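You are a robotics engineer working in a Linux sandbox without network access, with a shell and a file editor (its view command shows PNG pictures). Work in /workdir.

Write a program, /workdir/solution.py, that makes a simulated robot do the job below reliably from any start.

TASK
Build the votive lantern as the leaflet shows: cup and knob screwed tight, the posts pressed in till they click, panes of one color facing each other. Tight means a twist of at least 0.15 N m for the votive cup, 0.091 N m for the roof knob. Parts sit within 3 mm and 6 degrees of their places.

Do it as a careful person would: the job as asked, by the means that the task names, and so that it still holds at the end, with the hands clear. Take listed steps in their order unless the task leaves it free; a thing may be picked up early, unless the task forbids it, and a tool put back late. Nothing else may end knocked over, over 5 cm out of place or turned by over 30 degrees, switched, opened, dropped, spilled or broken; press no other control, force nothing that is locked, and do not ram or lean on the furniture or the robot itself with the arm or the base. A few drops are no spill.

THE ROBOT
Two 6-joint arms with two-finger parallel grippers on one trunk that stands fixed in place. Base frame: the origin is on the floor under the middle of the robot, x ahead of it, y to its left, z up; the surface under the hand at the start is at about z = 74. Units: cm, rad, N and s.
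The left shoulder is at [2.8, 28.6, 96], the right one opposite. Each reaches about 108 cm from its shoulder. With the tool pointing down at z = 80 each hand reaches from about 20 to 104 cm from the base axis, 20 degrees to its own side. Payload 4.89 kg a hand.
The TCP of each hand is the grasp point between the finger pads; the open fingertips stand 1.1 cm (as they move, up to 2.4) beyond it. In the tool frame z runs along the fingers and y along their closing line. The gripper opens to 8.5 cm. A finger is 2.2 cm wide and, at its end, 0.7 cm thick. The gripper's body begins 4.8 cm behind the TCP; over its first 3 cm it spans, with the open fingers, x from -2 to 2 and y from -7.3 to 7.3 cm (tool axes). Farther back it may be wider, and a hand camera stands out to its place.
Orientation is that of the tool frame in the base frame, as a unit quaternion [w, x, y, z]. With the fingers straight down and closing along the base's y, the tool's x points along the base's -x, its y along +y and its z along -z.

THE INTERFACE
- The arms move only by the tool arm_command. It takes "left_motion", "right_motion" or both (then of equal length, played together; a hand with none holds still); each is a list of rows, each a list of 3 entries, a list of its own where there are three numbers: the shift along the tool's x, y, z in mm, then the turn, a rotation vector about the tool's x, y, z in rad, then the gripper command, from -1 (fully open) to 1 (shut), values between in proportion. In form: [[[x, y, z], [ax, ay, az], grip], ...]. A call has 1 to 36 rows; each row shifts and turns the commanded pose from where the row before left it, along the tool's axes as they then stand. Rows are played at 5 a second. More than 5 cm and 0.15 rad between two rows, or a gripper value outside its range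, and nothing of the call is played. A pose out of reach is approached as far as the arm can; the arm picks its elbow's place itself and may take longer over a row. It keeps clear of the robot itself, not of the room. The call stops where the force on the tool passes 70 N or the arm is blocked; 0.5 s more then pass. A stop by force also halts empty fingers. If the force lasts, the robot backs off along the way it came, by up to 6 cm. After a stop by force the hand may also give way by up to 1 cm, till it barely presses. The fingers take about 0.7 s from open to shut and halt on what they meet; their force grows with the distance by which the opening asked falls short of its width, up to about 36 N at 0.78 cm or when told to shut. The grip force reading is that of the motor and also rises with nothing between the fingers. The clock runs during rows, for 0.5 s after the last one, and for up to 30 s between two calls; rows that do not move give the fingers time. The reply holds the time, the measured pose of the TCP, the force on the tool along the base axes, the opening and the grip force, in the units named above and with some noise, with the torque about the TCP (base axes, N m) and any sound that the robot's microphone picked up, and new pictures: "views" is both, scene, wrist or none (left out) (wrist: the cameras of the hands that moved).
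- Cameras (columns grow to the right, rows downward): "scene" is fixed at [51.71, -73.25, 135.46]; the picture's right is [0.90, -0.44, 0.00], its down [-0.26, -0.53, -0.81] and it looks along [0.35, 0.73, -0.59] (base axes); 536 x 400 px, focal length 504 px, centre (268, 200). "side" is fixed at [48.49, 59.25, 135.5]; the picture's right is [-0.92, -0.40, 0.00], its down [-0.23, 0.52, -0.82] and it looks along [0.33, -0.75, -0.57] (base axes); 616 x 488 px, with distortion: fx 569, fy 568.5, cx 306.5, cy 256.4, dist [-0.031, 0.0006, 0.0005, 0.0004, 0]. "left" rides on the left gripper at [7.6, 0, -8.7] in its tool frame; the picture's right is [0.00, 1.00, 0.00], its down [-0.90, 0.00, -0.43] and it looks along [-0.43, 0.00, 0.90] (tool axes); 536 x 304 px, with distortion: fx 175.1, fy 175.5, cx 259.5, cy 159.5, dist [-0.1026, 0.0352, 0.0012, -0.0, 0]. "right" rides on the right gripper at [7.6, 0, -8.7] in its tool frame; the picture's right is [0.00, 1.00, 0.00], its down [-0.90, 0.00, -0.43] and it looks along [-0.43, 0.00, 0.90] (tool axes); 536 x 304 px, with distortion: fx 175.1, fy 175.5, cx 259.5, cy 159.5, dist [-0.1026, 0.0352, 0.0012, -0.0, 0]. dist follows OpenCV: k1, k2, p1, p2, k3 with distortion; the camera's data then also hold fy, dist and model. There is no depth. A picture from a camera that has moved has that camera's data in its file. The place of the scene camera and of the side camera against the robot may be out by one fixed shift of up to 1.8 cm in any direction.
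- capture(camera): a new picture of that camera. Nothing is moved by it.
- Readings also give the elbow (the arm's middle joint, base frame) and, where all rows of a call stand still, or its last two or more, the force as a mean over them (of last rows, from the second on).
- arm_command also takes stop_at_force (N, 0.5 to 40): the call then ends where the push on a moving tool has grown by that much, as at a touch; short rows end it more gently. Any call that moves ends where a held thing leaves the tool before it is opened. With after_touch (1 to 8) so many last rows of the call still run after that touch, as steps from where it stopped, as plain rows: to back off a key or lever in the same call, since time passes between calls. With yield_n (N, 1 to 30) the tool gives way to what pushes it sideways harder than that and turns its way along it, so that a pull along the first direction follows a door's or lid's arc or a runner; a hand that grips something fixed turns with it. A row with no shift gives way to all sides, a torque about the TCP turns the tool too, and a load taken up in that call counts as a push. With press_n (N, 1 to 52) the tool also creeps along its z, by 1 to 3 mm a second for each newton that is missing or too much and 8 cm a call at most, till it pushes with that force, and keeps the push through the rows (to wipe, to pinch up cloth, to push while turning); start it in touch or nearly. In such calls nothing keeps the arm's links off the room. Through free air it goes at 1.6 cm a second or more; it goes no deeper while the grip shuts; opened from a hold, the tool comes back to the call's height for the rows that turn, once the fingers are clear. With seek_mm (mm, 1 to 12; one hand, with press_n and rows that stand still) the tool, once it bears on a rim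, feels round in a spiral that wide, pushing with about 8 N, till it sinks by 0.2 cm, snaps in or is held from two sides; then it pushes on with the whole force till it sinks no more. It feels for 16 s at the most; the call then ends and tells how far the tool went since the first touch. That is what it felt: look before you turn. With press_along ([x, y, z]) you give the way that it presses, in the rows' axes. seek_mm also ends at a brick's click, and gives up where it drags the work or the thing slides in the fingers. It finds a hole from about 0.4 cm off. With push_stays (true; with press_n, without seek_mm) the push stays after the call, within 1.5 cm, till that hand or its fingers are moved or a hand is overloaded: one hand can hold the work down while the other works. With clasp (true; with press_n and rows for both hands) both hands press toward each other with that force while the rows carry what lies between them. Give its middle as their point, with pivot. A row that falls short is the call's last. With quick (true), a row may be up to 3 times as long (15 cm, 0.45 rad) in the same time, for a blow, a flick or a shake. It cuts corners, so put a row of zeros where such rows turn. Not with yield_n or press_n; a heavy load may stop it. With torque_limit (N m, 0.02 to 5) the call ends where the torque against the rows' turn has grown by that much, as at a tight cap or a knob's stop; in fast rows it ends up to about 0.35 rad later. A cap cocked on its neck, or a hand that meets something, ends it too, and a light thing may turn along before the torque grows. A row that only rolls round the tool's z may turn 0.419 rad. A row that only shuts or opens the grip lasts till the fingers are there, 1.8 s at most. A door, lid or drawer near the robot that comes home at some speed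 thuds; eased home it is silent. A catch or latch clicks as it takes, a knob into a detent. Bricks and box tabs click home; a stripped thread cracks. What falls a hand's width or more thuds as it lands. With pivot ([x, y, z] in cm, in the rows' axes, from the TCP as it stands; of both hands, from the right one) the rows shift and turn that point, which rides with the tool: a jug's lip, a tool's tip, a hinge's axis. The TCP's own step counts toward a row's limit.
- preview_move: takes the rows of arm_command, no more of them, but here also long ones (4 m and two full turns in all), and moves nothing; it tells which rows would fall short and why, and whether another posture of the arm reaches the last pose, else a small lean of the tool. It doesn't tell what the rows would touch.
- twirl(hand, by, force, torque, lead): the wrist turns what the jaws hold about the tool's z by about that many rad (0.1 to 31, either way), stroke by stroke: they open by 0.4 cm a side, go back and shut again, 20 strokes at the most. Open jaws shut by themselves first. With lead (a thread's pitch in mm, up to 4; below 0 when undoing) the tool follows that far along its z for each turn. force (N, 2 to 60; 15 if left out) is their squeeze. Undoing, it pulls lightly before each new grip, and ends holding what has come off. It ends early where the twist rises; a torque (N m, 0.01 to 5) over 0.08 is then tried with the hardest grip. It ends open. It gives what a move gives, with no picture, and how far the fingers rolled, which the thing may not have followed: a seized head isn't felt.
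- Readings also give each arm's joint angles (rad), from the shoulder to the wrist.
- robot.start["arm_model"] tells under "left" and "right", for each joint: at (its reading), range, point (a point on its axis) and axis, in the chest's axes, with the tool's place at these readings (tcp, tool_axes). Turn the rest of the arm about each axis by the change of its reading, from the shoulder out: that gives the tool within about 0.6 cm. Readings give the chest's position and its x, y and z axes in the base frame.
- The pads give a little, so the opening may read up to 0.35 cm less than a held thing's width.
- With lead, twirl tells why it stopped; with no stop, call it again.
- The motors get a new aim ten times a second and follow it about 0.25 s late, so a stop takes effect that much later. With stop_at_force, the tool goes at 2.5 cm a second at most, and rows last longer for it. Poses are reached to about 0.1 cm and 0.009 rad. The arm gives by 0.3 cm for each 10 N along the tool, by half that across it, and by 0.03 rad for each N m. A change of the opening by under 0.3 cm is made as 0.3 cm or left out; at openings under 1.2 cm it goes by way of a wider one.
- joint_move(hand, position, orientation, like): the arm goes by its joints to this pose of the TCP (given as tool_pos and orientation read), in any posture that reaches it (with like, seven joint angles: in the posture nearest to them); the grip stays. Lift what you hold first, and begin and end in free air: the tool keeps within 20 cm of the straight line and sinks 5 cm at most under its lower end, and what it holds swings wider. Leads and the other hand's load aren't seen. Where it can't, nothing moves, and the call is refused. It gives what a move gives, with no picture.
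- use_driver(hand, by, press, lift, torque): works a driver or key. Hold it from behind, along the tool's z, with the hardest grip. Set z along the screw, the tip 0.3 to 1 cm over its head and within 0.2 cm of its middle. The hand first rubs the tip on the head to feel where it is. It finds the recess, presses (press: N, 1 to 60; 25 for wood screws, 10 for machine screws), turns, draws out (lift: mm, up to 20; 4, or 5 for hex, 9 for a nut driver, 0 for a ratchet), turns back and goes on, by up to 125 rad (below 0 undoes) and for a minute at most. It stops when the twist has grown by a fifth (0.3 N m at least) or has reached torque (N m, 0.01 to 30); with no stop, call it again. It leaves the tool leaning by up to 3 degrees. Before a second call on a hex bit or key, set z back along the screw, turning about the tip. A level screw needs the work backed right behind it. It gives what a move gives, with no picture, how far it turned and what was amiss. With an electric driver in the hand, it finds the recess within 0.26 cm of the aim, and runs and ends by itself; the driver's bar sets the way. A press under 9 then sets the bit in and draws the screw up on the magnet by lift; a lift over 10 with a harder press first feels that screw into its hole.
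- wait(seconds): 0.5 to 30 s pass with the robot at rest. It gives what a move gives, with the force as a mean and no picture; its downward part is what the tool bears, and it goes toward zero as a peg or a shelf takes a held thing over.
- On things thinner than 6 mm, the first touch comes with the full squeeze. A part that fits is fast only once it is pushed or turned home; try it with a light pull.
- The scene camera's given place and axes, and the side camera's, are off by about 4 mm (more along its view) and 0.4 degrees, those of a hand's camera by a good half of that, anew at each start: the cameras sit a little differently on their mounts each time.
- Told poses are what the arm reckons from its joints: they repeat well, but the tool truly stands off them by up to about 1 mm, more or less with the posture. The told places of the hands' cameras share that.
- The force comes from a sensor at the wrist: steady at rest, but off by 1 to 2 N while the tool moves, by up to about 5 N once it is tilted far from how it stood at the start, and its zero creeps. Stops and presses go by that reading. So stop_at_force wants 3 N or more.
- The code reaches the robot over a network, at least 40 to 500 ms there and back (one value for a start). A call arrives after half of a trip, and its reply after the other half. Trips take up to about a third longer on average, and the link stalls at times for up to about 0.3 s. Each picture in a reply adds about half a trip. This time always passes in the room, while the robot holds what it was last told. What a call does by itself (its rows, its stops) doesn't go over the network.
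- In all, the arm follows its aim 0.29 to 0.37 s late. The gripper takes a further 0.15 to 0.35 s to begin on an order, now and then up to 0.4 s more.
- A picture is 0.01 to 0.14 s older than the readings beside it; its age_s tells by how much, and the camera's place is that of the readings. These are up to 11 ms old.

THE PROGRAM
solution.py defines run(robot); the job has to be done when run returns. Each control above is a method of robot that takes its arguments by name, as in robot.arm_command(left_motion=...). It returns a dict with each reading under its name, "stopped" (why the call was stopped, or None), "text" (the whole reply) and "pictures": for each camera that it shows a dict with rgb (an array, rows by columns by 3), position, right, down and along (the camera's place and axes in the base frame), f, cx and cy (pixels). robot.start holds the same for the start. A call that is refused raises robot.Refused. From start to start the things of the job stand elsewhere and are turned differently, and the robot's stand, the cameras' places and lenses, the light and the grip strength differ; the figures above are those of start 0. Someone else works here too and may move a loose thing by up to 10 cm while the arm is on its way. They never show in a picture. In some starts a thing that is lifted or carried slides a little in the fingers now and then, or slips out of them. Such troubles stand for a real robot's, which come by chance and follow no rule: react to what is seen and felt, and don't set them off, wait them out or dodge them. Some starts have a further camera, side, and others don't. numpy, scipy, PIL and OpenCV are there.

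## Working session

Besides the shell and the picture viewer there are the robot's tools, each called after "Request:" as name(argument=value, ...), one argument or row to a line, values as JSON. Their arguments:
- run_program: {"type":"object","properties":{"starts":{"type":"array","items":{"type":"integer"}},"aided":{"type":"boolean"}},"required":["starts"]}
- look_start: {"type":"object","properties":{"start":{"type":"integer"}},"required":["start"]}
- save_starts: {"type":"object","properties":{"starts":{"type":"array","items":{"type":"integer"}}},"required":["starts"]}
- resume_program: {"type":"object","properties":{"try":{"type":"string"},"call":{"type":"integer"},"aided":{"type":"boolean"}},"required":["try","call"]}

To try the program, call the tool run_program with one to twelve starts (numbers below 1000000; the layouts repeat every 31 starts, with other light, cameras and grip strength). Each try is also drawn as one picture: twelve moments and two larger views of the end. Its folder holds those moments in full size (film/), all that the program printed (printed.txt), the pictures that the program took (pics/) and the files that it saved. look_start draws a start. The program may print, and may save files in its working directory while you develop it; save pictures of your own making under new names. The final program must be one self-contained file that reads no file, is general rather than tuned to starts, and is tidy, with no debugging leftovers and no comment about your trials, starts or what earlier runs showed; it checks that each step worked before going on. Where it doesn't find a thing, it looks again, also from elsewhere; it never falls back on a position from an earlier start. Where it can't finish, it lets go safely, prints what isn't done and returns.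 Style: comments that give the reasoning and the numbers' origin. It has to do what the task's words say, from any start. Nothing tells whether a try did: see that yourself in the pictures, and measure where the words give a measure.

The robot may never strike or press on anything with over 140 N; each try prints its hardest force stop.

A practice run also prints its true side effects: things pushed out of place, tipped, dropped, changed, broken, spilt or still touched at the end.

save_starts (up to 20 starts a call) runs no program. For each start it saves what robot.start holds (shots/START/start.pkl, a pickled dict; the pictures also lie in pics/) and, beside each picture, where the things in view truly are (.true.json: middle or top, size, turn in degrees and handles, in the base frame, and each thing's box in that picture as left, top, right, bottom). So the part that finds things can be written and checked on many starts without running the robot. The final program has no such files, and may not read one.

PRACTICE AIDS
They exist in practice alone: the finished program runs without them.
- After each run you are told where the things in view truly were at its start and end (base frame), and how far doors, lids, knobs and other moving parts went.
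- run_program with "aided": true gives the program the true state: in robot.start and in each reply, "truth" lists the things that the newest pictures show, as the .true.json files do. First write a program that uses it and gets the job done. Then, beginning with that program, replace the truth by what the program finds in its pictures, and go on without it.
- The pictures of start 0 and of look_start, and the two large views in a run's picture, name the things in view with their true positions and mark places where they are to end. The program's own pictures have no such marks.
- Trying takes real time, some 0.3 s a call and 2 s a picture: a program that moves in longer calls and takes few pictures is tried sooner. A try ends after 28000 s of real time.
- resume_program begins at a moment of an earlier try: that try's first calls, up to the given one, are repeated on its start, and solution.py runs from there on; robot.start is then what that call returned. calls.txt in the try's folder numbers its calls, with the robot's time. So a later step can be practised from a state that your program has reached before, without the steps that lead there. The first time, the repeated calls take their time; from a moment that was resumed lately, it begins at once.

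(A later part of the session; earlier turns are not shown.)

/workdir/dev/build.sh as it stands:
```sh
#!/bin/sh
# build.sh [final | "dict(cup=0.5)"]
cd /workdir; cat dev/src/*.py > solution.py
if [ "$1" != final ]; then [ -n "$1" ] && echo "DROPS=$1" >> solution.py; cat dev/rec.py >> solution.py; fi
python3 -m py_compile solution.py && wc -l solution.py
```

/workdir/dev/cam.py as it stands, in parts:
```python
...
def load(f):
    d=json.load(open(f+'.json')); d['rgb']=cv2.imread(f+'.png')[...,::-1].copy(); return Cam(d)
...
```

View /workdir/runs/028_start103/film.png

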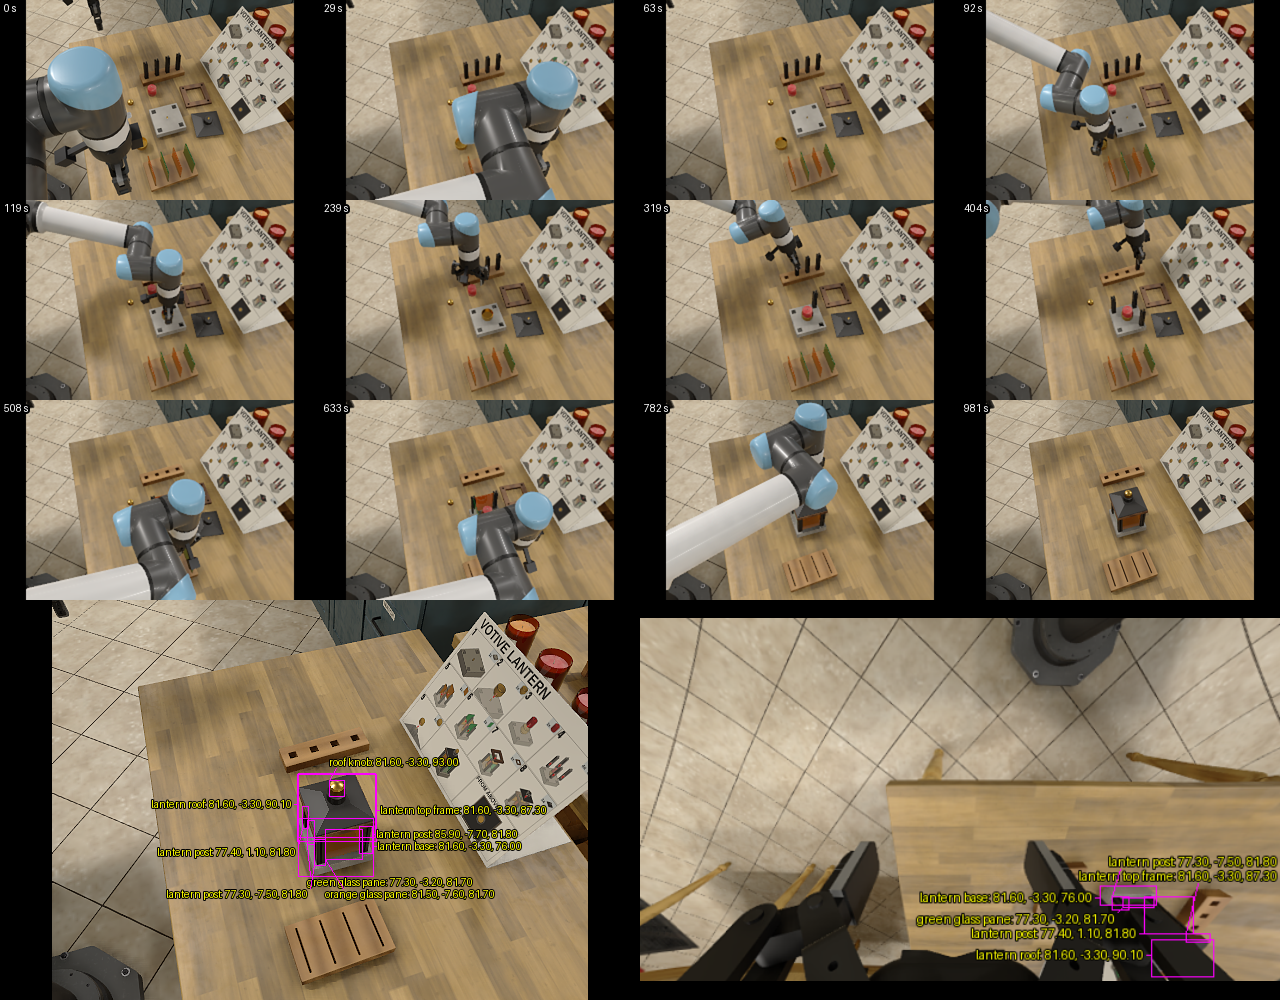

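Request:
run_program(
  starts=[104,105,106,107,108,109,110,111],
  aided=false,
)

```text
start 104: the program ran to its end; ended at 2435 s after 935 calls; force stops 0; side effects: none; picture: runs/029_start104/film.png
truly, at the start (base frame, cm): lantern base middle [60.4, -17.4, 76.0], turned -23.0 degrees; votive candle middle [98.1, -38.5, 76.1], turned -127.0 degrees; orange glass pane middle [74.0, -36.2, 79.3], turned -94.0 degrees; green glass pane middle [78.4, -36.5, 79.3], turned -94.0 degrees; orange glass pane middle [82.8, -36.9, 79.3], turned -94.0 degrees; green glass pane middle [87.2, -37.2, 79.3], turned -94.0 degrees; lantern top frame middle [94.2, -6.3, 74.6], turned -82.0 degrees; lantern roof middle [93.5, -23.2, 76.8], turned 87.0 degrees; votive cup middle [73.5, -24.5, 75.7], turned 127.0 degrees; lantern post middle [66.2, 3.6, 80.5], turned 6.0 degrees; lantern post middle [71.2, 4.1, 80.5], turned 6.0 degrees; lantern post middle [76.2, 4.7, 80.5], turned 6.0 degrees; lantern post middle [81.1, 5.2, 80.5], turned 6.0 degrees; roof knob middle [89.1, 12.5, 75.0], turned -164.0 degrees; glass pane holder middle [80.6, -36.7, 75.1], turned -94.0 degrees; lantern post holder middle [73.7, 4.4, 75.2], turned 6.0 degrees
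truly, at the end (base frame, cm): lantern base middle [60.3, -17.6, 76.0], turned -23.0 degrees; votive candle middle [60.2, -17.6, 80.8], turned -135.0 degrees; orange glass pane middle [56.3, -15.9, 81.7], turned -112.0 degrees; green glass pane middle [58.6, -21.5, 81.7], turned -23.0 degrees; orange glass pane middle [64.2, -19.2, 81.7], turned -113.0 degrees; green glass pane middle [61.9, -13.6, 81.7], turned -23.0 degrees; lantern top frame middle [60.3, -17.6, 87.3], turned -113.0 degrees; lantern roof middle [90.5, 12.0, 76.9], turned 64.0 degrees; votive cup middle [60.3, -17.6, 78.7], turned 146.0 degrees; lantern post middle [65.9, -15.3, 81.8], turned -22.0 degrees; lantern post middle [62.6, -23.2, 81.8], turned -22.0 degrees; lantern post middle [58.0, -11.9, 81.8], turned -22.0 degrees; lantern post middle [54.7, -19.9, 81.8], turned -22.0 degrees; roof knob middle [90.5, 12.0, 80.4], turned -178.0 degrees
The cup is tight: 0.22 N m.
The knob stopped 0.3 cm over its seat; trying again.
The knob stopped 1.0 cm over its seat; trying again.
The knob stopped 0.9 cm over its seat; trying again.
The knob stopped 1.0 cm over its seat; trying again.
The knob stopped 1.0 cm over its seat; trying again.
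Trouble: the knob could not be lined up with its place.
Looking for the knob.
Trouble: the knob was not found.
Looking for the knob.
Looking for the knob.
Trouble: the fingers met something over the knob.
Looking for the knob.
Trouble: the knob was not found.
Looking for the knob.
Trouble: the fingers met something over the knob.
Looking for the knob.
Looking for the knob.
Trouble: the fingers met something over the knob.
Looking for the knob.
Trouble: the knob was not found.
Looking for the knob.
Trouble: the fingers met something over the knob.
Looking for the knob.
Looking for the knob.
Trouble: the fingers met something over the knob.
Looking for the knob.
Looking for the knob.
Trouble: the fingers met something over the knob.
Looking for the knob.
Trouble: the knob was not found.
Looking for the knob.
Trouble: the fingers met something over the knob.
Looking for the knob.
Stopped: the knob could not be put in its place. Not done: the knob.

start 105: the program ran to its end; ended at 975 s after 321 calls; force stops 0; side effects: none; picture: runs/029_start105/film.png
truly, at the start (base frame, cm): lantern base middle [75.3, -2.5, 76.0], turned 112.0 degrees; votive candle middle [60.5, -14.3, 76.1], turned -59.0 degrees; orange glass pane middle [83.1, -33.1, 79.3], turned -87.0 degrees; green glass pane middle [87.4, -32.8, 79.3], turned -87.0 degrees; orange glass pane middle [91.8, -32.5, 79.3], turned -87.0 degrees; green glass pane middle [96.2, -32.3, 79.3], turned -87.0 degrees; lantern top frame middle [91.0, -0.2, 74.6], turned -91.0 degrees; lantern roof middle [92.9, -18.8, 76.8], turned -100.0 degrees; votive cup middle [97.2, 19.7, 75.7], turned 69.0 degrees; lantern post middle [71.0, 12.2, 80.5], turned -5.0 degrees; lantern post middle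 [76.0, 11.8, 80.5], turned -5.0 degrees; lantern post middle [81.0, 11.4, 80.5], turned -5.0 degrees; lantern post middle [85.9, 11.0, 80.5], turned -5.0 degrees; roof knob middle [78.7, 24.3, 75.0], turned 0.0 degrees; lantern post holder middle [78.5, 11.6, 75.2], turned -5.0 degrees; glass pane holder middle [89.6, -32.7, 75.1], turned -87.0 degrees
truly, at the end (base frame, cm): lantern base middle [75.3, -2.5, 76.0], turned 112.0 degrees; orange glass pane middle [73.7, 1.5, 81.7], turned 22.0 degrees; green glass pane middle [71.3, -4.1, 81.7], turned -68.0 degrees; orange glass pane middle [76.9, -6.5, 81.7], turned 22.0 degrees; green glass pane middle [79.3, -0.9, 81.7], turned -69.0 degrees; lantern top frame middle [75.4, -2.4, 87.3], turned -158.0 degrees; lantern roof middle [75.4, -2.3, 90.1], turned -69.0 degrees; votive cup middle [75.3, -2.5, 78.7], turned 72.0 degrees; lantern post middle [80.9, -4.9, 81.8], turned 22.0 degrees; lantern post middle [77.7, 3.1, 81.8], turned 21.0 degrees; lantern post middle [72.9, -8.1, 81.8], turned 22.0 degrees; lantern post middle [69.7, -0.1, 81.8], turned 22.0 degrees; roof knob middle [75.4, -2.3, 93.0], turned -3.0 degrees
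The cup is tight: 0.22 N m.
The knob is tight: 0.15 N m.
The lantern is built.

start 106: the program ran to its end; ended at 1054 s after 373 calls; force stops 0; side effects: none; picture: runs/029_start106/film.png
truly, at the start (base frame, cm): lantern base middle [78.8, 3.5, 76.0], turned -102.0 degrees; votive candle middle [73.5, -18.0, 76.1], turned 111.0 degrees; orange glass pane middle [85.9, -20.5, 79.3], turned -106.0 degrees; green glass pane middle [90.1, -21.7, 79.3], turned -106.0 degrees; orange glass pane middle [94.3, -22.9, 79.3], turned -106.0 degrees; green glass pane middle [98.6, -24.1, 79.3], turned -106.0 degrees; lantern top frame middle [98.8, 12.1, 74.6], turned -99.0 degrees; lantern roof middle [95.1, -5.2, 76.8], turned -112.0 degrees; votive cup middle [96.0, 31.2, 75.7], turned -175.0 degrees; lantern post middle [71.2, 24.3, 80.5], turned 10.0 degrees; lantern post middle [76.1, 25.2, 80.5], turned 10.0 degrees; lantern post middle [81.0, 26.1, 80.5], turned 10.0 degrees; lantern post middle [85.9, 27.0, 80.5], turned 10.0 degrees; roof knob middle [74.8, 17.5, 75.0], turned 100.0 degrees; lantern post holder middle [78.5, 25.6, 75.2], turned 10.0 degrees
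truly, at the end (base frame, cm): lantern base middle [78.9, 3.6, 76.0], turned -102.0 degrees; votive candle middle [78.8, 3.7, 80.8], turned 114.0 degrees; orange glass pane middle [74.6, 4.5, 81.7], turned -102.0 degrees; green glass pane middle [77.9, -0.5, 81.7], turned 168.0 degrees; orange glass pane middle [83.1, 2.7, 81.7], turned -102.0 degrees; green glass pane middle [79.8, 7.8, 81.7], turned 168.0 degrees; lantern top frame middle [78.9, 3.7, 87.3], turned -102.0 degrees; lantern roof middle [78.9, 3.8, 90.1], turned -102.0 degrees; votive cup middle [78.9, 3.6, 78.7], turned -160.0 degrees; lantern post middle [84.0, 6.9, 81.8], turned -12.0 degrees; lantern post middle [82.2, -1.5, 81.8], turned -12.0 degrees; lantern post middle [75.6, 8.8, 81.8], turned -12.0 degrees; lantern post middle [73.8, 0.4, 81.8], turned -12.0 degrees; roof knob middle [78.9, 3.8, 93.0], turned 111.0 degrees
Looking for the cup.
The cup is tight: 0.22 N m.
The knob is tight: 0.14 N m.
The lantern is built.

start 107: the program ran to its end; ended at 1040 s after 409 calls; force stops 0; side effects: none; picture: runs/029_start107/film.png
truly, at the start (base frame, cm): lantern base middle [76.4, -7.0, 76.0], turned -68.0 degrees; votive candle middle [97.1, -29.4, 76.1], turned -75.0 degrees; orange glass pane middle [74.2, -27.9, 79.3], turned -109.0 degrees; green glass pane middle [78.4, -29.3, 79.3], turned -109.0 degrees; orange glass pane middle [82.5, -30.7, 79.3], turned -109.0 degrees; green glass pane middle [86.7, -32.1, 79.3], turned -109.0 degrees; lantern top frame middle [92.2, 5.2, 74.6], turned -169.0 degrees; lantern roof middle [93.8, -12.0, 76.8], turned -89.0 degrees; votive cup middle [60.1, -4.5, 75.7], turned 116.0 degrees; lantern post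 middle [73.8, 20.8, 80.5], turned 9.0 degrees; lantern post middle [78.7, 21.6, 80.5], turned 9.0 degrees; lantern post middle [83.7, 22.4, 80.5], turned 9.0 degrees; lantern post middle [88.6, 23.1, 80.5], turned 9.0 degrees; roof knob middle [70.8, 7.7, 75.0], turned -2.0 degrees; glass pane holder middle [80.5, -30.0, 75.1], turned -109.0 degrees; lantern post holder middle [81.2, 22.0, 75.2], turned 9.0 degrees
truly, at the end (base frame, cm): lantern base middle [76.4, -6.9, 76.0], turned -68.0 degrees; votive candle middle [76.4, -6.9, 80.8], turned -84.0 degrees; orange glass pane middle [74.8, -2.9, 81.7], turned -158.0 degrees; green glass pane middle [72.4, -8.5, 81.7], turned -68.0 degrees; orange glass pane middle [78.0, -10.9, 81.7], turned -158.0 degrees; green glass pane middle [80.4, -5.3, 81.7], turned -68.0 degrees; lantern top frame middle [76.3, -6.9, 87.3], turned -158.0 degrees; lantern roof middle [76.3, -6.8, 90.1], turned -68.0 degrees; votive cup middle [76.4, -6.9, 78.7], turned 136.0 degrees; lantern post middle [82.0, -9.3, 81.8], turned -68.0 degrees; lantern post middle [78.8, -1.3, 81.8], turned 22.0 degrees; lantern post middle [74.0, -12.5, 81.8], turned 22.0 degrees; lantern post middle [70.8, -4.5, 81.8], turned 22.0 degrees; roof knob middle [76.3, -6.8, 93.0], turned 12.0 degrees
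The cup stopped 0.8 cm over its seat; trying again.
The cup is tight: 0.22 N m.
The knob is tight: 0.13 N m.
The lantern is built.

start 108: the program ran to its end; ended at 1211 s after 383 calls; force stops 0; side effects: none; picture: runs/029_start108/film.png
truly, at the start (base frame, cm): lantern base middle [75.4, -5.0, 76.0], turned 108.0 degrees; votive candle middle [57.1, -9.3, 76.1], turned -78.0 degrees; orange glass pane middle [68.3, -27.7, 79.3], turned -94.0 degrees; green glass pane middle [72.7, -28.0, 79.3], turned -94.0 degrees; orange glass pane middle [77.1, -28.3, 79.3], turned -94.0 degrees; green glass pane middle [81.5, -28.6, 79.3], turned -94.0 degrees; lantern top frame middle [91.5, 2.6, 74.6], turned -7.0 degrees; lantern roof middle [93.3, -13.7, 76.8], turned -80.0 degrees; votive cup middle [73.7, 9.3, 75.7], turned -59.0 degrees; lantern post middle [76.5, 18.4, 80.5], turned 0.0 degrees; lantern post middle [81.5, 18.4, 80.5], turned 0.0 degrees; lantern post middle [86.5, 18.4, 80.5], turned 0.0 degrees; lantern post middle [91.5, 18.4, 80.5], turned 0.0 degrees; roof knob middle [59.2, 4.6, 75.0], turned -179.0 degrees; glass pane holder middle [74.9, -28.2, 75.1], turned -94.0 degrees; lantern post holder middle [84.0, 18.4, 75.2], turned 0.0 degrees
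truly, at the end (base frame, cm): lantern base middle [75.4, -5.0, 76.0], turned 108.0 degrees; votive candle middle [75.4, -5.0, 80.8], turned -75.0 degrees; orange glass pane middle [74.0, -0.9, 81.7], turned -162.0 degrees; green glass pane middle [71.3, -6.4, 81.7], turned -72.0 degrees; orange glass pane middle [76.8, -9.0, 81.7], turned -161.0 degrees; green glass pane middle [79.5, -3.6, 81.7], turned -71.0 degrees; lantern top frame middle [75.4, -5.0, 87.3], turned 18.0 degrees; lantern roof middle [75.3, -4.9, 90.1], turned -72.0 degrees; votive cup middle [75.4, -5.0, 78.7], turned -41.0 degrees; lantern post middle [80.8, -7.7, 81.8], turned 16.0 degrees; lantern post middle [78.1, 0.4, 81.8], turned 19.0 degrees; lantern post middle [72.7, -10.5, 81.8], turned 19.0 degrees; lantern post middle [70.0, -2.3, 81.8], turned 19.0 degrees; roof knob middle [75.3, -4.9, 93.0], turned -168.0 degrees
The cup is tight: 0.20 N m.
Trouble: the post slipped out of the left hand.
Looking for the post.
The knob is tight: 0.15 N m.
The lantern is built.

start 109: the program ran to its end; ended at 1101 s after 380 calls; force stops 0; side effects: none; picture: runs/029_start109/film.png
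truly, at the start (base frame, cm): lantern base middle [68.9, 11.6, 76.0], turned 178.0 degrees; votive candle middle [89.6, -14.0, 76.1], turned 2.0 degrees; orange glass pane middle [68.4, -34.3, 79.3], turned -95.0 degrees; green glass pane middle [72.8, -34.7, 79.3], turned -95.0 degrees; orange glass pane middle [77.2, -35.1, 79.3], turned -95.0 degrees; green glass pane middle [81.6, -35.5, 79.3], turned -95.0 degrees; lantern top frame middle [96.7, -2.9, 74.6], turned 0.0 degrees; lantern roof middle [96.4, -30.5, 76.8], turned -116.0 degrees; votive cup middle [71.1, -12.3, 75.7], turned 145.0 degrees; lantern post middle [68.8, 0.1, 80.5], turned 1.0 degrees; lantern post middle [73.8, 0.1, 80.5], turned 1.0 degrees; lantern post middle [78.8, 0.2, 80.5], turned 1.0 degrees; lantern post middle [83.8, 0.2, 80.5], turned 1.0 degrees; roof knob middle [77.5, -21.5, 75.0], turned 90.0 degrees; glass pane holder middle [75.0, -34.9, 75.1], turned -95.0 degrees; lantern post holder middle [76.3, 0.2, 75.2], turned 1.0 degrees
truly, at the end (base frame, cm): lantern base middle [68.9, 11.7, 76.0], turned 178.0 degrees; votive candle middle [68.9, 11.7, 80.8], turned 1.0 degrees; orange glass pane middle [69.1, 16.0, 81.7], turned 177.0 degrees; green glass pane middle [64.6, 11.9, 81.7], turned -92.0 degrees; orange glass pane middle [68.7, 7.4, 81.7], turned 178.0 degrees; green glass pane middle [73.2, 11.5, 81.7], turned -92.0 degrees; lantern top frame middle [68.9, 11.7, 87.3], turned -2.0 degrees; lantern roof middle [68.8, 11.8, 90.1], turned -92.0 degrees; votive cup middle [68.9, 11.7, 78.7], turned 152.0 degrees; lantern post middle [73.4, 15.8, 81.8], turned -4.0 degrees; lantern post middle [73.1, 7.2, 81.8], turned -3.0 degrees; lantern post middle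 [64.8, 16.2, 81.8], turned -2.0 degrees; lantern post middle [64.5, 7.6, 81.8], turned -2.0 degrees; roof knob middle [68.8, 11.8, 93.0], turned 97.0 degrees
The cup is tight: 0.20 N m.
Looking for the frame.
The knob is tight: 0.15 N m.
The lantern is built.

start 110: the program ran to its end; ended at 1103 s after 402 calls; force stops 0; side effects: none; picture: runs/029_start110/film.png
truly, at the start (base frame, cm): lantern base middle [77.2, 4.5, 76.0], turned -89.0 degrees; votive candle middle [61.5, 3.7, 76.1], turned 84.0 degrees; orange glass pane middle [62.5, -14.3, 79.3], turned -127.0 degrees; green glass pane middle [66.0, -16.9, 79.3], turned -127.0 degrees; orange glass pane middle [69.6, -19.6, 79.3], turned -127.0 degrees; green glass pane middle [73.1, -22.2, 79.3], turned -127.0 degrees; lantern top frame middle [93.8, 6.5, 74.6], turned -68.0 degrees; lantern roof middle [93.6, -13.5, 76.8], turned -115.0 degrees; votive cup middle [79.6, 34.0, 75.7], turned -87.0 degrees; lantern post middle [74.6, 20.5, 80.5], turned 4.0 degrees; lantern post middle [79.6, 20.8, 80.5], turned 4.0 degrees; lantern post middle [84.6, 21.2, 80.5], turned 4.0 degrees; lantern post middle [89.5, 21.5, 80.5], turned 4.0 degrees; roof knob middle [82.3, -7.8, 75.0], turned 73.0 degrees; glass pane holder middle [67.8, -18.3, 75.1], turned -127.0 degrees; lantern post holder middle [82.1, 21.0, 75.2], turned 4.0 degrees
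truly, at the end (base frame, cm): lantern base middle [77.3, 4.4, 76.0], turned -88.0 degrees; votive candle middle [77.3, 4.4, 80.8], turned 82.0 degrees; orange glass pane middle [77.2, 8.7, 81.7], turned -178.0 degrees; green glass pane middle [73.0, 4.3, 81.7], turned -88.0 degrees; orange glass pane middle [77.5, 0.2, 81.7], turned -178.0 degrees; green glass pane middle [81.6, 4.6, 81.7], turned -88.0 degrees; lantern top frame middle [77.4, 4.5, 87.3], turned 2.0 degrees; lantern roof middle [77.3, 4.5, 90.1], turned -88.0 degrees; votive cup middle [77.3, 4.4, 78.7], turned -75.0 degrees; lantern post middle [81.8, 0.3, 81.8], turned 2.0 degrees; lantern post middle [81.5, 8.9, 81.8], turned 2.0 degrees; lantern post middle [73.2, 0.0, 81.8], turned 2.0 degrees; lantern post middle [72.9, 8.6, 81.8], turned 2.0 degrees; roof knob middle [77.3, 4.5, 93.0], turned 82.0 degrees
The cup is tight: 0.22 N m.
Looking for the candle.
The knob is tight: 0.14 N m.
The lantern is built.

start 111: the program ran to its end; ended at 968 s after 335 calls; force stops 0; side effects: none; picture: runs/029_start111/film.png
truly, at the start (base frame, cm): lantern base middle [64.9, -1.7, 76.0], turned -114.0 degrees; votive candle middle [71.1, -25.2, 76.1], turned -94.0 degrees; orange glass pane middle [81.6, -18.9, 79.3], turned -126.0 degrees; green glass pane middle [85.2, -21.5, 79.3], turned -126.0 degrees; orange glass pane middle [88.8, -24.1, 79.3], turned -126.0 degrees; green glass pane middle [92.4, -26.6, 79.3], turned -126.0 degrees; lantern top frame middle [89.8, 12.3, 74.6], turned -80.0 degrees; lantern roof middle [91.0, -3.7, 76.8], turned -90.0 degrees; votive cup middle [79.2, -7.6, 75.7], turned 131.0 degrees; lantern post middle [77.7, 24.0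, 80.5], turned -1.0 degrees; lantern post middle [82.7, 23.9, 80.5], turned -1.0 degrees; lantern post middle [87.7, 23.9, 80.5], turned -1.0 degrees; lantern post middle [92.7, 23.8, 80.5], turned -1.0 degrees; roof knob middle [56.6, 13.4, 75.0], turned 93.0 degrees
truly, at the end (base frame, cm): lantern base middle [64.9, -1.7, 76.0], turned -113.0 degrees; votive candle middle [65.0, -1.6, 80.8], turned -84.0 degrees; orange glass pane middle [61.0, 0.0, 81.7], turned -113.0 degrees; green glass pane middle [63.2, -5.6, 81.7], turned 157.0 degrees; orange glass pane middle [68.9, -3.4, 81.7], turned -113.0 degrees; green glass pane middle [66.6, 2.3, 81.7], turned 157.0 degrees; lantern top frame middle [64.9, -1.6, 87.3], turned -24.0 degrees; lantern roof middle [64.9, -1.6, 90.1], turned -113.0 degrees; votive cup middle [64.9, -1.7, 78.7], turned 149.0 degrees; lantern post middle [70.6, 0.6, 81.8], turned -23.0 degrees; lantern post middle [67.1, -7.3, 81.8], turned -24.0 degrees; lantern post middle [62.7, 4.0, 81.8], turned -24.0 degrees; lantern post middle [59.2, -3.9, 81.8], turned -23.0 degrees; roof knob middle [64.9, -1.6, 93.0], turned 107.0 degrees
The cup is tight: 0.22 N m.
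Looking for the candle.
The knob is tight: 0.14 N m.
The lantern is built.
```

```bash
cd /workdir; head -c 1500 runs/029_start104/calls.txt; echo; grep -n twirl runs/029_start104/calls.txt | cut -c1-150; ls runs/029_start104/pics | wc -l; ls runs/029_start104/pics | head -20; ls runs/029_start104/film
```

```text
1 3.2 s arm_command
2 5.3 s arm_command
3 6.7 s arm_command
4 9.6 s arm_command
5 10.9 s arm_command
6 14.0 s arm_command
7 15.3 s arm_command
8 18.2 s arm_command
9 19.5 s arm_command
10 24.6 s arm_command
11 28.1 s arm_command
12 29.4 s arm_command
13 32.1 s arm_command
14 33.5 s arm_command
15 36.5 s arm_command
16 37.9 s arm_command
17 40.7 s arm_command
18 42.0 s arm_command
19 51.8 s arm_command
20 53.2 s arm_command
21 56.7 s arm_command
22 58.0 s arm_command
23 61.5 s arm_command
24 62.8 s arm_command
25 67.3 s arm_command
26 74.0 s arm_command
27 75.4 s arm_command
28 78.9 s arm_command
29 80.2 s arm_command
30 83.7 s arm_command
31 85.0 s arm_command
32 92.4 s arm_command
33 97.2 s arm_command
34 98.5 s arm_command
35 100.2 s arm_command
36 101.4 s arm_command
37 105.7 s arm_command
38 108.0 s arm_command
39 109.8 s arm_command
40 112.3 s arm_command
41 113.6 s arm_command
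42 115.0 s arm_command
43 116.5 s arm_command
44 119.2 s arm_command
45 120.7 s arm_command
46 123.0 s arm_command
47 124.6 s arm_command
48 125.9 s arm_command
49 128.0 s arm_command
50 129.3 s arm_command
51 131.3 s arm_command
52 132.4 s arm_command
53 135.5 s arm_command
54 196.8 s twirl
55 201.6 s arm_command
56 229.2 s twirl
57 230.8 s arm_command
58 232.3 s arm_command
59 234.6 s arm_command
60 235.7 s arm_command
61 237.2 s arm_command
62 238.4 s arm_command
63 239.9 s arm_command
64 241.0 s arm_command
65 242.6 s arm_command
66 243.7 s arm_command
67 245.2 s arm_command
68 246.3 s arm_com
54:54 196.8 s twirl
56:56 229.2 s twirl
610
000_left.json
000_left.png
000_right.json
000_right.png
000_scene.json
000_scene.png
000_side.json
000_side.png
004_left.json
004_left.png
006_left.json
006_left.png
009_left.json
009_left.png
012_left.json
012_left.png
016_right.json
016_right.png
019_right.json
019_right.png
00_0s.png
01_58s.png
02_106s.png
03_258s.png
04_405s.png
05_561s.png
06_861s.png
07_1117s.png
08_1383s.png
09_1705s.png
10_1996s.png
11_2435s.png
```

View /workdir/runs/029_start104/film.png

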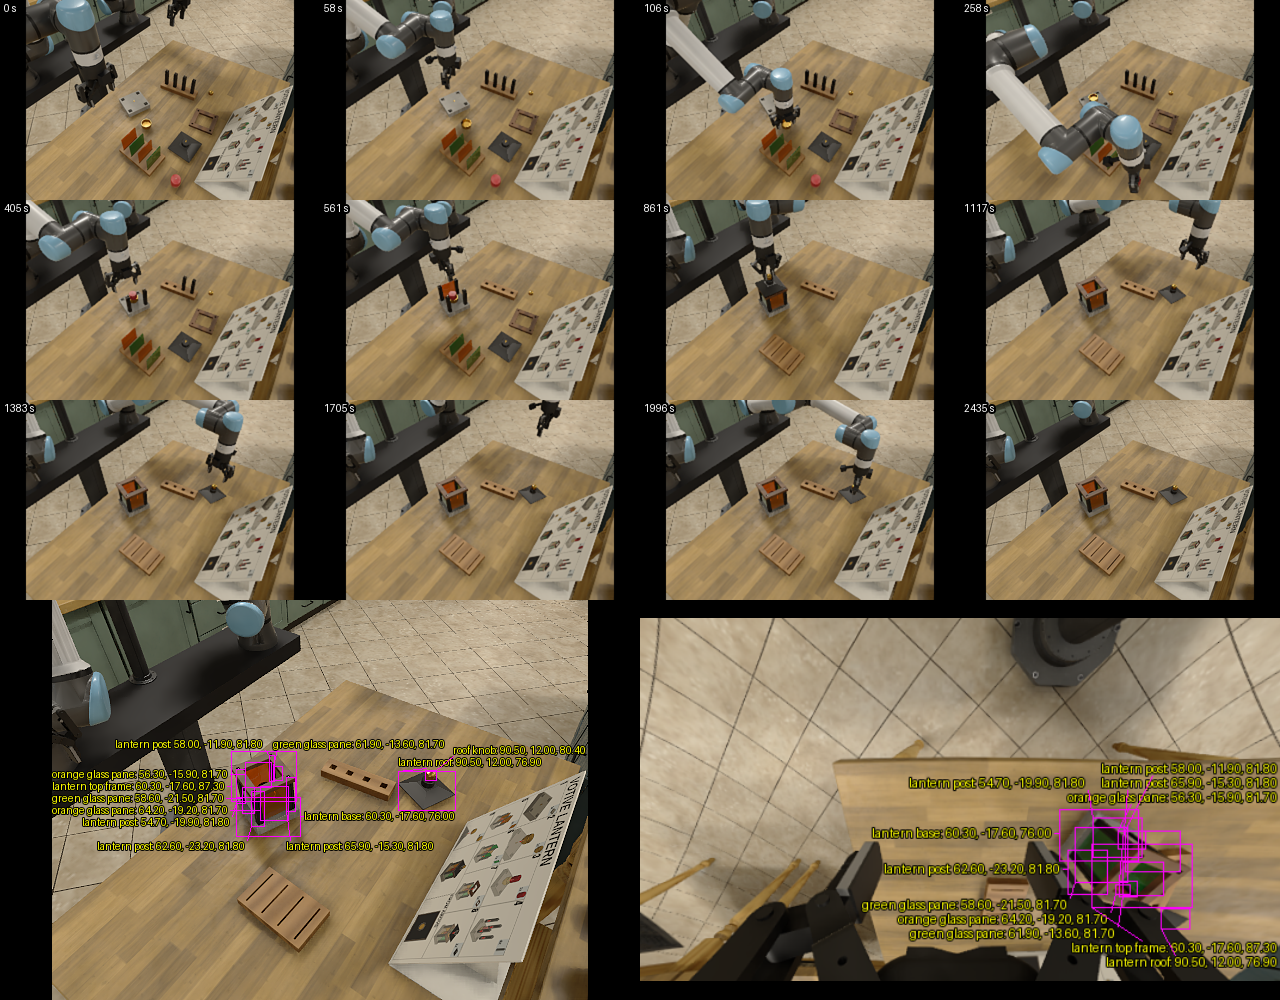

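```bash
cd /workdir; awk '$2>790 && $2<1010' runs/029_start104/calls.txt | awk '{printf "%s:%s ",$1,$2}'; echo; ls runs/029_start104/pics | grep png | awk -F_ '$1>=295 && $1<=420' | tr '\n' ' '; cat runs/029_start104/pics/004_left.json
```

```text
308:792.0 309:793.4 310:795.3 311:796.4 312:800.4 313:802.5 314:804.2 315:810.2 316:811.6 317:813.4 318:814.9 319:817.6 320:818.7 321:820.2 322:821.3 323:822.6 324:823.8 325:825.1 326:827.0 327:828.3 328:830.0 329:831.6 330:833.8 331:834.9 332:836.4 333:837.5 334:838.6 335:839.8 336:841.1 337:842.8 338:844.1 339:845.9 340:847.2 341:848.9 342:850.2 343:851.9 344:853.3 345:855.0 346:856.5 347:858.7 348:859.8 349:861.3 350:862.5 351:864.1 352:865.2 353:866.7 354:867.8 355:869.2 356:870.5 357:872.0 358:873.1 359:874.9 360:876.0 361:877.6 362:878.7 363:880.3 364:881.5 365:883.0 366:884.1 367:885.7 368:886.9 369:888.4 370:889.5 371:891.2 372:892.3 373:893.8 374:894.9 375:896.0 376:897.2 377:898.5 378:900.4 379:901.7 380:903.4 381:904.7 382:906.5 383:907.8 384:909.5 385:910.9 386:912.6 387:913.9 388:915.6 389:917.2 390:919.3 391:920.5 392:922.0 393:923.1 394:924.2 395:925.4 396:926.7 397:928.5 398:930.0 399:932.1 400:933.2 401:934.7 402:935.9 403:937.5 404:938.6 405:940.1 406:941.2 407:942.4 408:943.5 409:944.8 410:946.6 411:947.9 412:949.7 413:951.0 414:952.7 415:954.1 416:955.8 417:957.1 418:958.9 419:960.2 420:962.2 421:966.8 422:968.1 423:969.6 424:971.2 425:973.3 426:975.2 427:978.4 428:979.6 429:983.1 430:984.5 431:988.0 432:989.4 433:995.7 434:997.0 435:1000.6 436:1001.9 437:1005.4 438:1006.8 
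310_right.png 312_right.png 319_right.png 321_right.png 329_right.png 331_right.png 338_right.png 340_right.png 348_right.png 351_left.png 358_left.png 368_left.png 370_left.png 379_left.png 381_left.png 383_left.png 385_left.png 387_left.png {"position": [54.39, 30.06, 109.71], "right": [-0.0003, 1.0, -0.0014], "down": [0.903, 0.0009, 0.4298], "along": [0.4298, -0.0011, -0.903], "f": 175.1, "cx": 259.5, "cy": 159.5, "fy": 175.5, "dist": [-0.1026, 0.0352, 0.0012, -0.0, 0], "model": "radial", "age_s": 0.021}
```

View /workdir/runs/029_start104/film/06_861s.png

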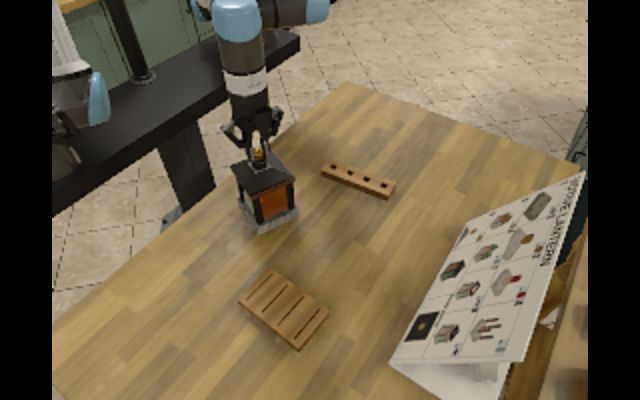

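```bash
cd /workdir; cat > tmp/mont.py <<'E'
import sys,cv2,numpy as np,json,glob
run=sys.argv[1]; ims=[]
for n in sys.argv[2:]:
    f=glob.glob(f'runs/{run}/pics/{int(n):03d}_*.png')[0]; im=cv2.imread(f); j=json.load(open(f[:-4]+'.json'))
    im=cv2.resize(im[60:304,130:390],None,fx=1.7,fy=1.7,interpolation=cv2.INTER_CUBIC); cv2.putText(im,f"{n} {j['position']}",(4,16),0,0.5,(0,255,255),1); ims.append(im)
while len(ims)%3: ims.append(ims[0]*0)
cv2.imwrite('tmp/a.png',np.vstack([np.hstack(ims[i:i+3]) for i in range(0,len(ims),3)]))
E
ls runs/029_start104/pics | grep png | awk -F_ '$1>=340 && $1<=520' | sort -n | tr '\n' ' '; python3 tmp/mont.py 029_start104 351 358 368 370 379 381
```

```text
340_right.png 348_right.png 351_left.png 358_left.png 368_left.png 370_left.png 379_left.png 381_left.png 383_left.png 385_left.png 387_left.png 421_left.png 423_left.png 425_left.png 427_left.png 430_left.png 432_left.png 441_left.png 454_left.png 456_left.png 458_left.png 460_left.png 463_left.png 465_left.png 468_left.png 474_left.png 476_left.png 478_left.png 480_left.png 482_left.png 484_left.png 487_left.png 489_left.png 491_left.png 493_left.png 495_left.png 497_left.png 499_left.png 503_right.png 505_right.png 507_right.png 509_right.png 512_left.png 514_left.png 516_left.png 518_left.png 520_left.png 
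```

View /workdir/tmp/a.png

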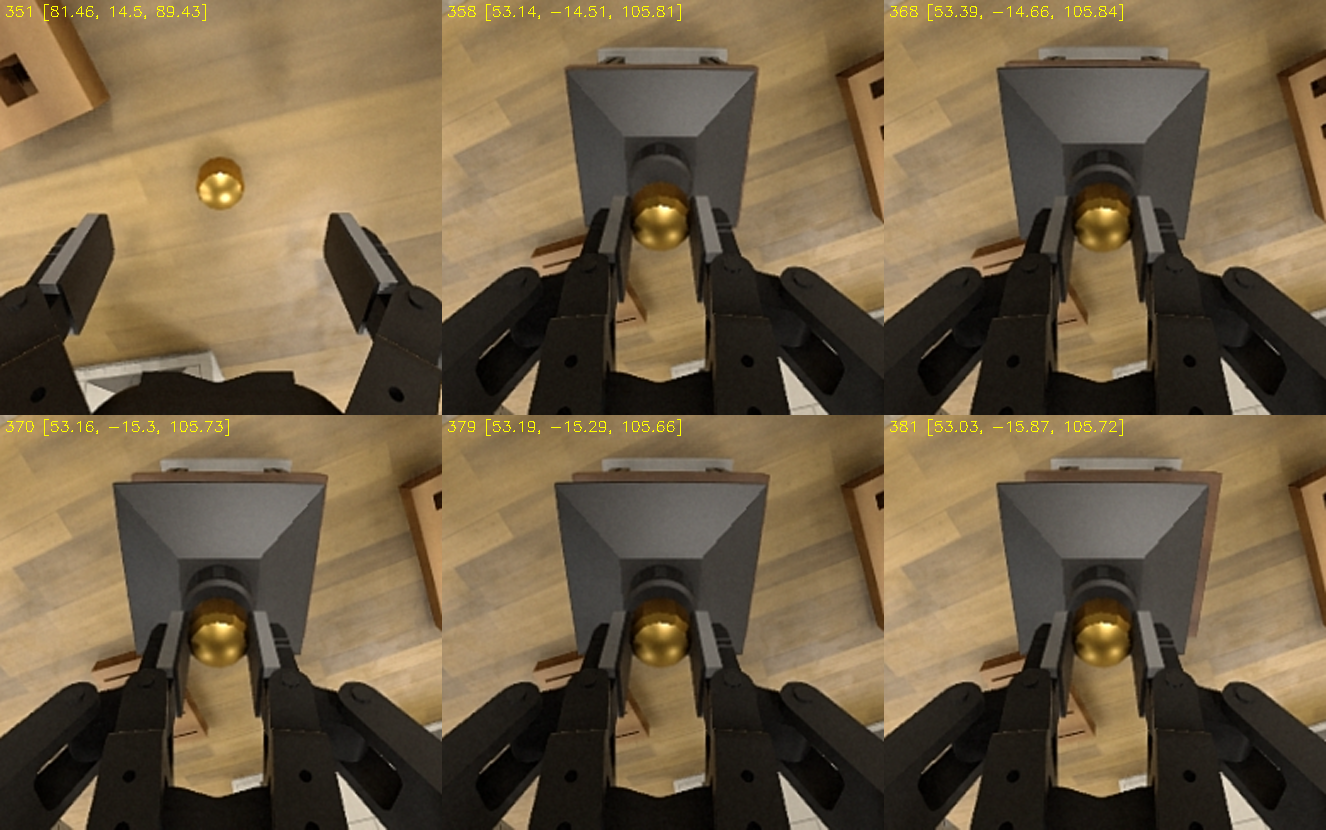

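```bash
cd /workdir; grep -h "stopped .* over its seat" runs/*/trace.txt runs/02[89]*/printed.txt | grep -E "knob|cup" | sed 's/.*The //' | sort | uniq -c; grep -l "The knob stopped\|The cup stopped" runs/*/trace.txt; for r in 025_start44 025_start45 025_start46; do echo == $r; sed -n '/STEP 8/,$p' runs/$r/trace.txt | cut -c1-200 | head -14; done
```

```text
      1 cup stopped 0.6 cm over its seat; trying again.
      2 cup stopped 0.7 cm over its seat; trying again.
      3 cup stopped 0.8 cm over its seat; trying again.
      1 cup stopped 1.1 cm over its seat; trying again.
      3 cup stopped 1.2 cm over its seat; trying again.
      1 cup stopped 1.3 cm over its seat; trying again.
      2 knob stopped 0.3 cm over its seat; trying again.
      1 knob stopped 0.7 cm over its seat; trying again.
      1 knob stopped 0.9 cm over its seat; trying again.
      3 knob stopped 1.0 cm over its seat; trying again.
runs/017_start1/trace.txt
runs/017_start2/trace.txt
runs/018_start10/trace.txt
runs/018_start13/trace.txt
runs/022_start29/trace.txt
== 025_start44
[362   819] STEP 8 the knob
[362   819] GRASP knob left [74.84 17.67 75.02] w 2.55 z 1.4 lean 0.00 spare 19.7 roll 1.4 cpu 0.8
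[365   833]   refit knob q 0.98/42 moved [-0.03 -0.25] err [ 0.01 -0.08  0.02] yaw 0.0 tilt 0.0/0
[365   833]   refit knob q 0.98/42 moved [-0. -0.] err [ 0.01 -0.08  0.02] yaw 0.0 tilt 0.0/0
[372   848]   held knob q 0.95/21 shift [0. 0. 0.] rot [ 0. -0. -0.] err [-0.08 -0.08 -0.06] yaw 0.0 tilt 0.3/0
[372   848]   refit base q 0.92/245 moved [-0.09 -0.27] err [-0.05  0.01 -0.  ] yaw 0.1 tilt 0.0/0
[372   848]   refit roof q 0.96/72 moved [-0.06 -0.03] err [-0.11 -0.02 -0.05] yaw -0.1 tilt 0.0/0
[375   853]     arm_c l [78.71, 3.52, 95.14] F [0.5, 0.3, -0.2] T [-0.01, 0.04, 0.02] op 2.57 ['touch']
[379   859]   TRUTH new place roof knob [78.8, 3.6, 93.6] 103.0 0
[379   859]   seen knob True 1.00/42 err [-0.11 -0.02 -0.08] yaw 0.0 tilt 0.0/0
[381   863]   refit base q 0.90/307 moved [ 0.04 -0.01] err [-0. -0. -0.] yaw 0.3 tilt 0.0/0
[381   863]   refit roof q 0.90/152 moved [ 0.04 -0.01] err [-0.03 -0.05 -0.05] yaw 0.1 tilt 0.0/0
[385   923]     twirl l [78.67, 3.51, 94.92] F [0.1, -0.5, -1.3] T [0.08, 0.04, 0.0] op 3.88 ['fingers rolled: 14.992', 'strokes: 6']
[387   983]     twirl l [78.74, 3.56, 94.66] F [0.3, -0.2, -0.9] T [0.04, 0.05, 0.0] op 3.88 ['fingers rolled: 14.992', 'strokes: 6']
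== 025_start45
[313   854] STEP 8 the knob
[313   854] GRASP knob right [70.81  7.57 75.03] w 2.55 z 1.4 lean 0.00 spare 11.0 roll 0.2 cpu 0.5
[315   860]   refit knob q 0.95/42 moved [0.11 0.1 ] err [ 0.12 -0.03  0.03] yaw 0.0 tilt 0.0/0
[315   860]   refit knob q 0.95/42 moved [0. 0.] err [ 0.12 -0.03  0.03] yaw 0.0 tilt 0.0/0
[322   877]   held knob q 1.00/20 shift [0. 0. 0.] rot [-0. -0.  0.] err [ 0.09  0.07 -0.02] yaw 0.0 tilt 0.3/0
[322   877]   refit base q 0.93/236 moved [0.06 0.02] err [ 0.13  0.02 -0.  ] yaw 0.1 tilt 0.0/0
[322   877]   refit roof q 0.79/78 moved [-0.02  0.05] err [ 0.1  -0.04 -0.05] yaw 0.0 tilt 0.0/0
[325   883]     arm_c r [76.5, -6.94, 95.13] F [0.7, -0.3, 1.7] T [0.03, 0.14, 0.05] op 2.55 ['touch']
[329   890]   TRUTH new place roof knob [76.4, -7.0, 93.6] 5.0 0
[329   890]   seen knob True 0.95/42 err [ 0.1   0.06 -0.07] yaw 0.0 tilt 0.0/0
[331   893]   refit base q 0.87/317 moved [ 0.01 -0.04] err [ 0.14 -0.02  0.  ] yaw 0.6 tilt 0.0/0
[331   893]   refit roof q 0.92/152 moved [ 0.   -0.03] err [ 0.12 -0.01 -0.05] yaw 0.4 tilt 0.0/0
[335   957]     twirl r [76.39, -7.02, 94.83] F [1.1, 0.0, 0.3] T [0.02, 0.17, 0.02] op 3.88 ['fingers rolled: 14.992', 'strokes: 6']
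[337  1018]     twirl r [76.44, -7.05, 94.82] F [1.3, -0.2, 0.5] T [0.06, 0.19, 0.02] op 3.88 ['fingers rolled: 14.992', 'strokes: 6']
== 025_start46
[351   837] STEP 8 the knob
[351   837] GRASP knob right [58.97  4.73 75.02] w 2.55 z 1.4 lean 0.00 spare 22.2 roll 0.0 cpu 0.5
[353   843]   refit knob q 0.95/42 moved [0.28 0.06] err [0.04 0.19 0.02] yaw 0.0 tilt 0.0/0
[353   843]   refit knob q 0.95/42 moved [0. 0.] err [0.05 0.19 0.02] yaw 0.0 tilt 0.0/0
[360   859]   held knob q 0.95/21 shift [0. 0. 0.] rot [0. 0. 0.] err [ 0.2   0.15 -0.06] yaw 0.0 tilt 0.4/1
[360   859]   refit base q 0.90/234 moved [ 0.04 -0.02] err [ 0.09  0.11 -0.  ] yaw 0.0 tilt 0.0/0
[360   859]   refit roof q 0.68/75 moved [-0.04 -0.07] err [ 0.05  0.14 -0.05] yaw 0.0 tilt 0.0/0
[363   864]     arm_c r [75.48, -4.95, 95.13] F [-0.1, 1.0, 0.9] T [-0.16, 0.0, 0.0] op 2.56 ['touch']
[367   871]   TRUTH new place roof knob [75.3, -5.1, 93.6] -176.0 0
[367   871]   seen knob True 0.93/42 err [ 0.15  0.14 -0.08] yaw 0.0 tilt 0.0/0
[369   874]   refit base q 0.83/318 moved [-0.06  0.01] err [ 0.02  0.12 -0.  ] yaw -0.0 tilt 0.0/0
[369   874]   refit roof q 0.87/152 moved [-0.01  0.  ] err [ 0.07  0.15 -0.05] yaw 0.0 tilt 0.0/0
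[373   935]     twirl r [75.23, -4.91, 94.82] F [-0.5, 1.5, 0.5] T [-0.22, -0.06, -0.01] op 3.88 ['fingers rolled: 14.992', 'strokes: 6']
[375   993]     twirl r [75.27, -4.97, 94.69] F [-0.2, 0.5, 0.1] T [-0.06, -0.03, -0.01] op 3.88 ['fingers rolled: 14.992', 'strokes: 6']
```

```bash
cd /workdir; cat dev/resume.sh; awk '$1>=268 && $1<=312' runs/029_start104/calls.txt | awk '{printf "%s:%s ",$1,$2}'; echo; ls runs/029_start104/pics | grep -c png; ls runs/029_start104/pics | grep png | sort -n | tail -2
```

```text
#!/bin/sh
# resume.sh run step "DROPS"  -> builds solution.py for resume_program, prints the call number
cd /workdir; sh dev/build.sh "$3" >/dev/null
python3 -c "
import base64,pickle
b=open('runs/$1/state$2.pkl','rb').read(); open('solution.py','a').write('\nSTATE=%r\n'%base64.b64encode(b).decode()); print('call',pickle.loads(b)['n'])"
268:701.0 269:702.9 270:704.2 271:710.3 272:711.7 273:713.9 274:715.0 275:718.3 276:720.0 277:721.8 278:725.5 279:727.0 280:729.2 281:730.5 282:731.9 283:733.4 284:736.5 285:738.0 286:739.9 287:741.8 288:743.1 289:748.6 290:749.9 291:751.6 292:752.7 293:756.9 294:758.6 295:760.3 296:763.7 297:765.0 298:767.2 299:768.5 300:769.9 301:771.4 302:774.4 303:775.9 304:778.0 305:779.8 306:781.1 307:785.8 308:792.0 309:793.4 310:795.3 311:796.4 312:800.4 
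305
995_left.png
997_left.png
```

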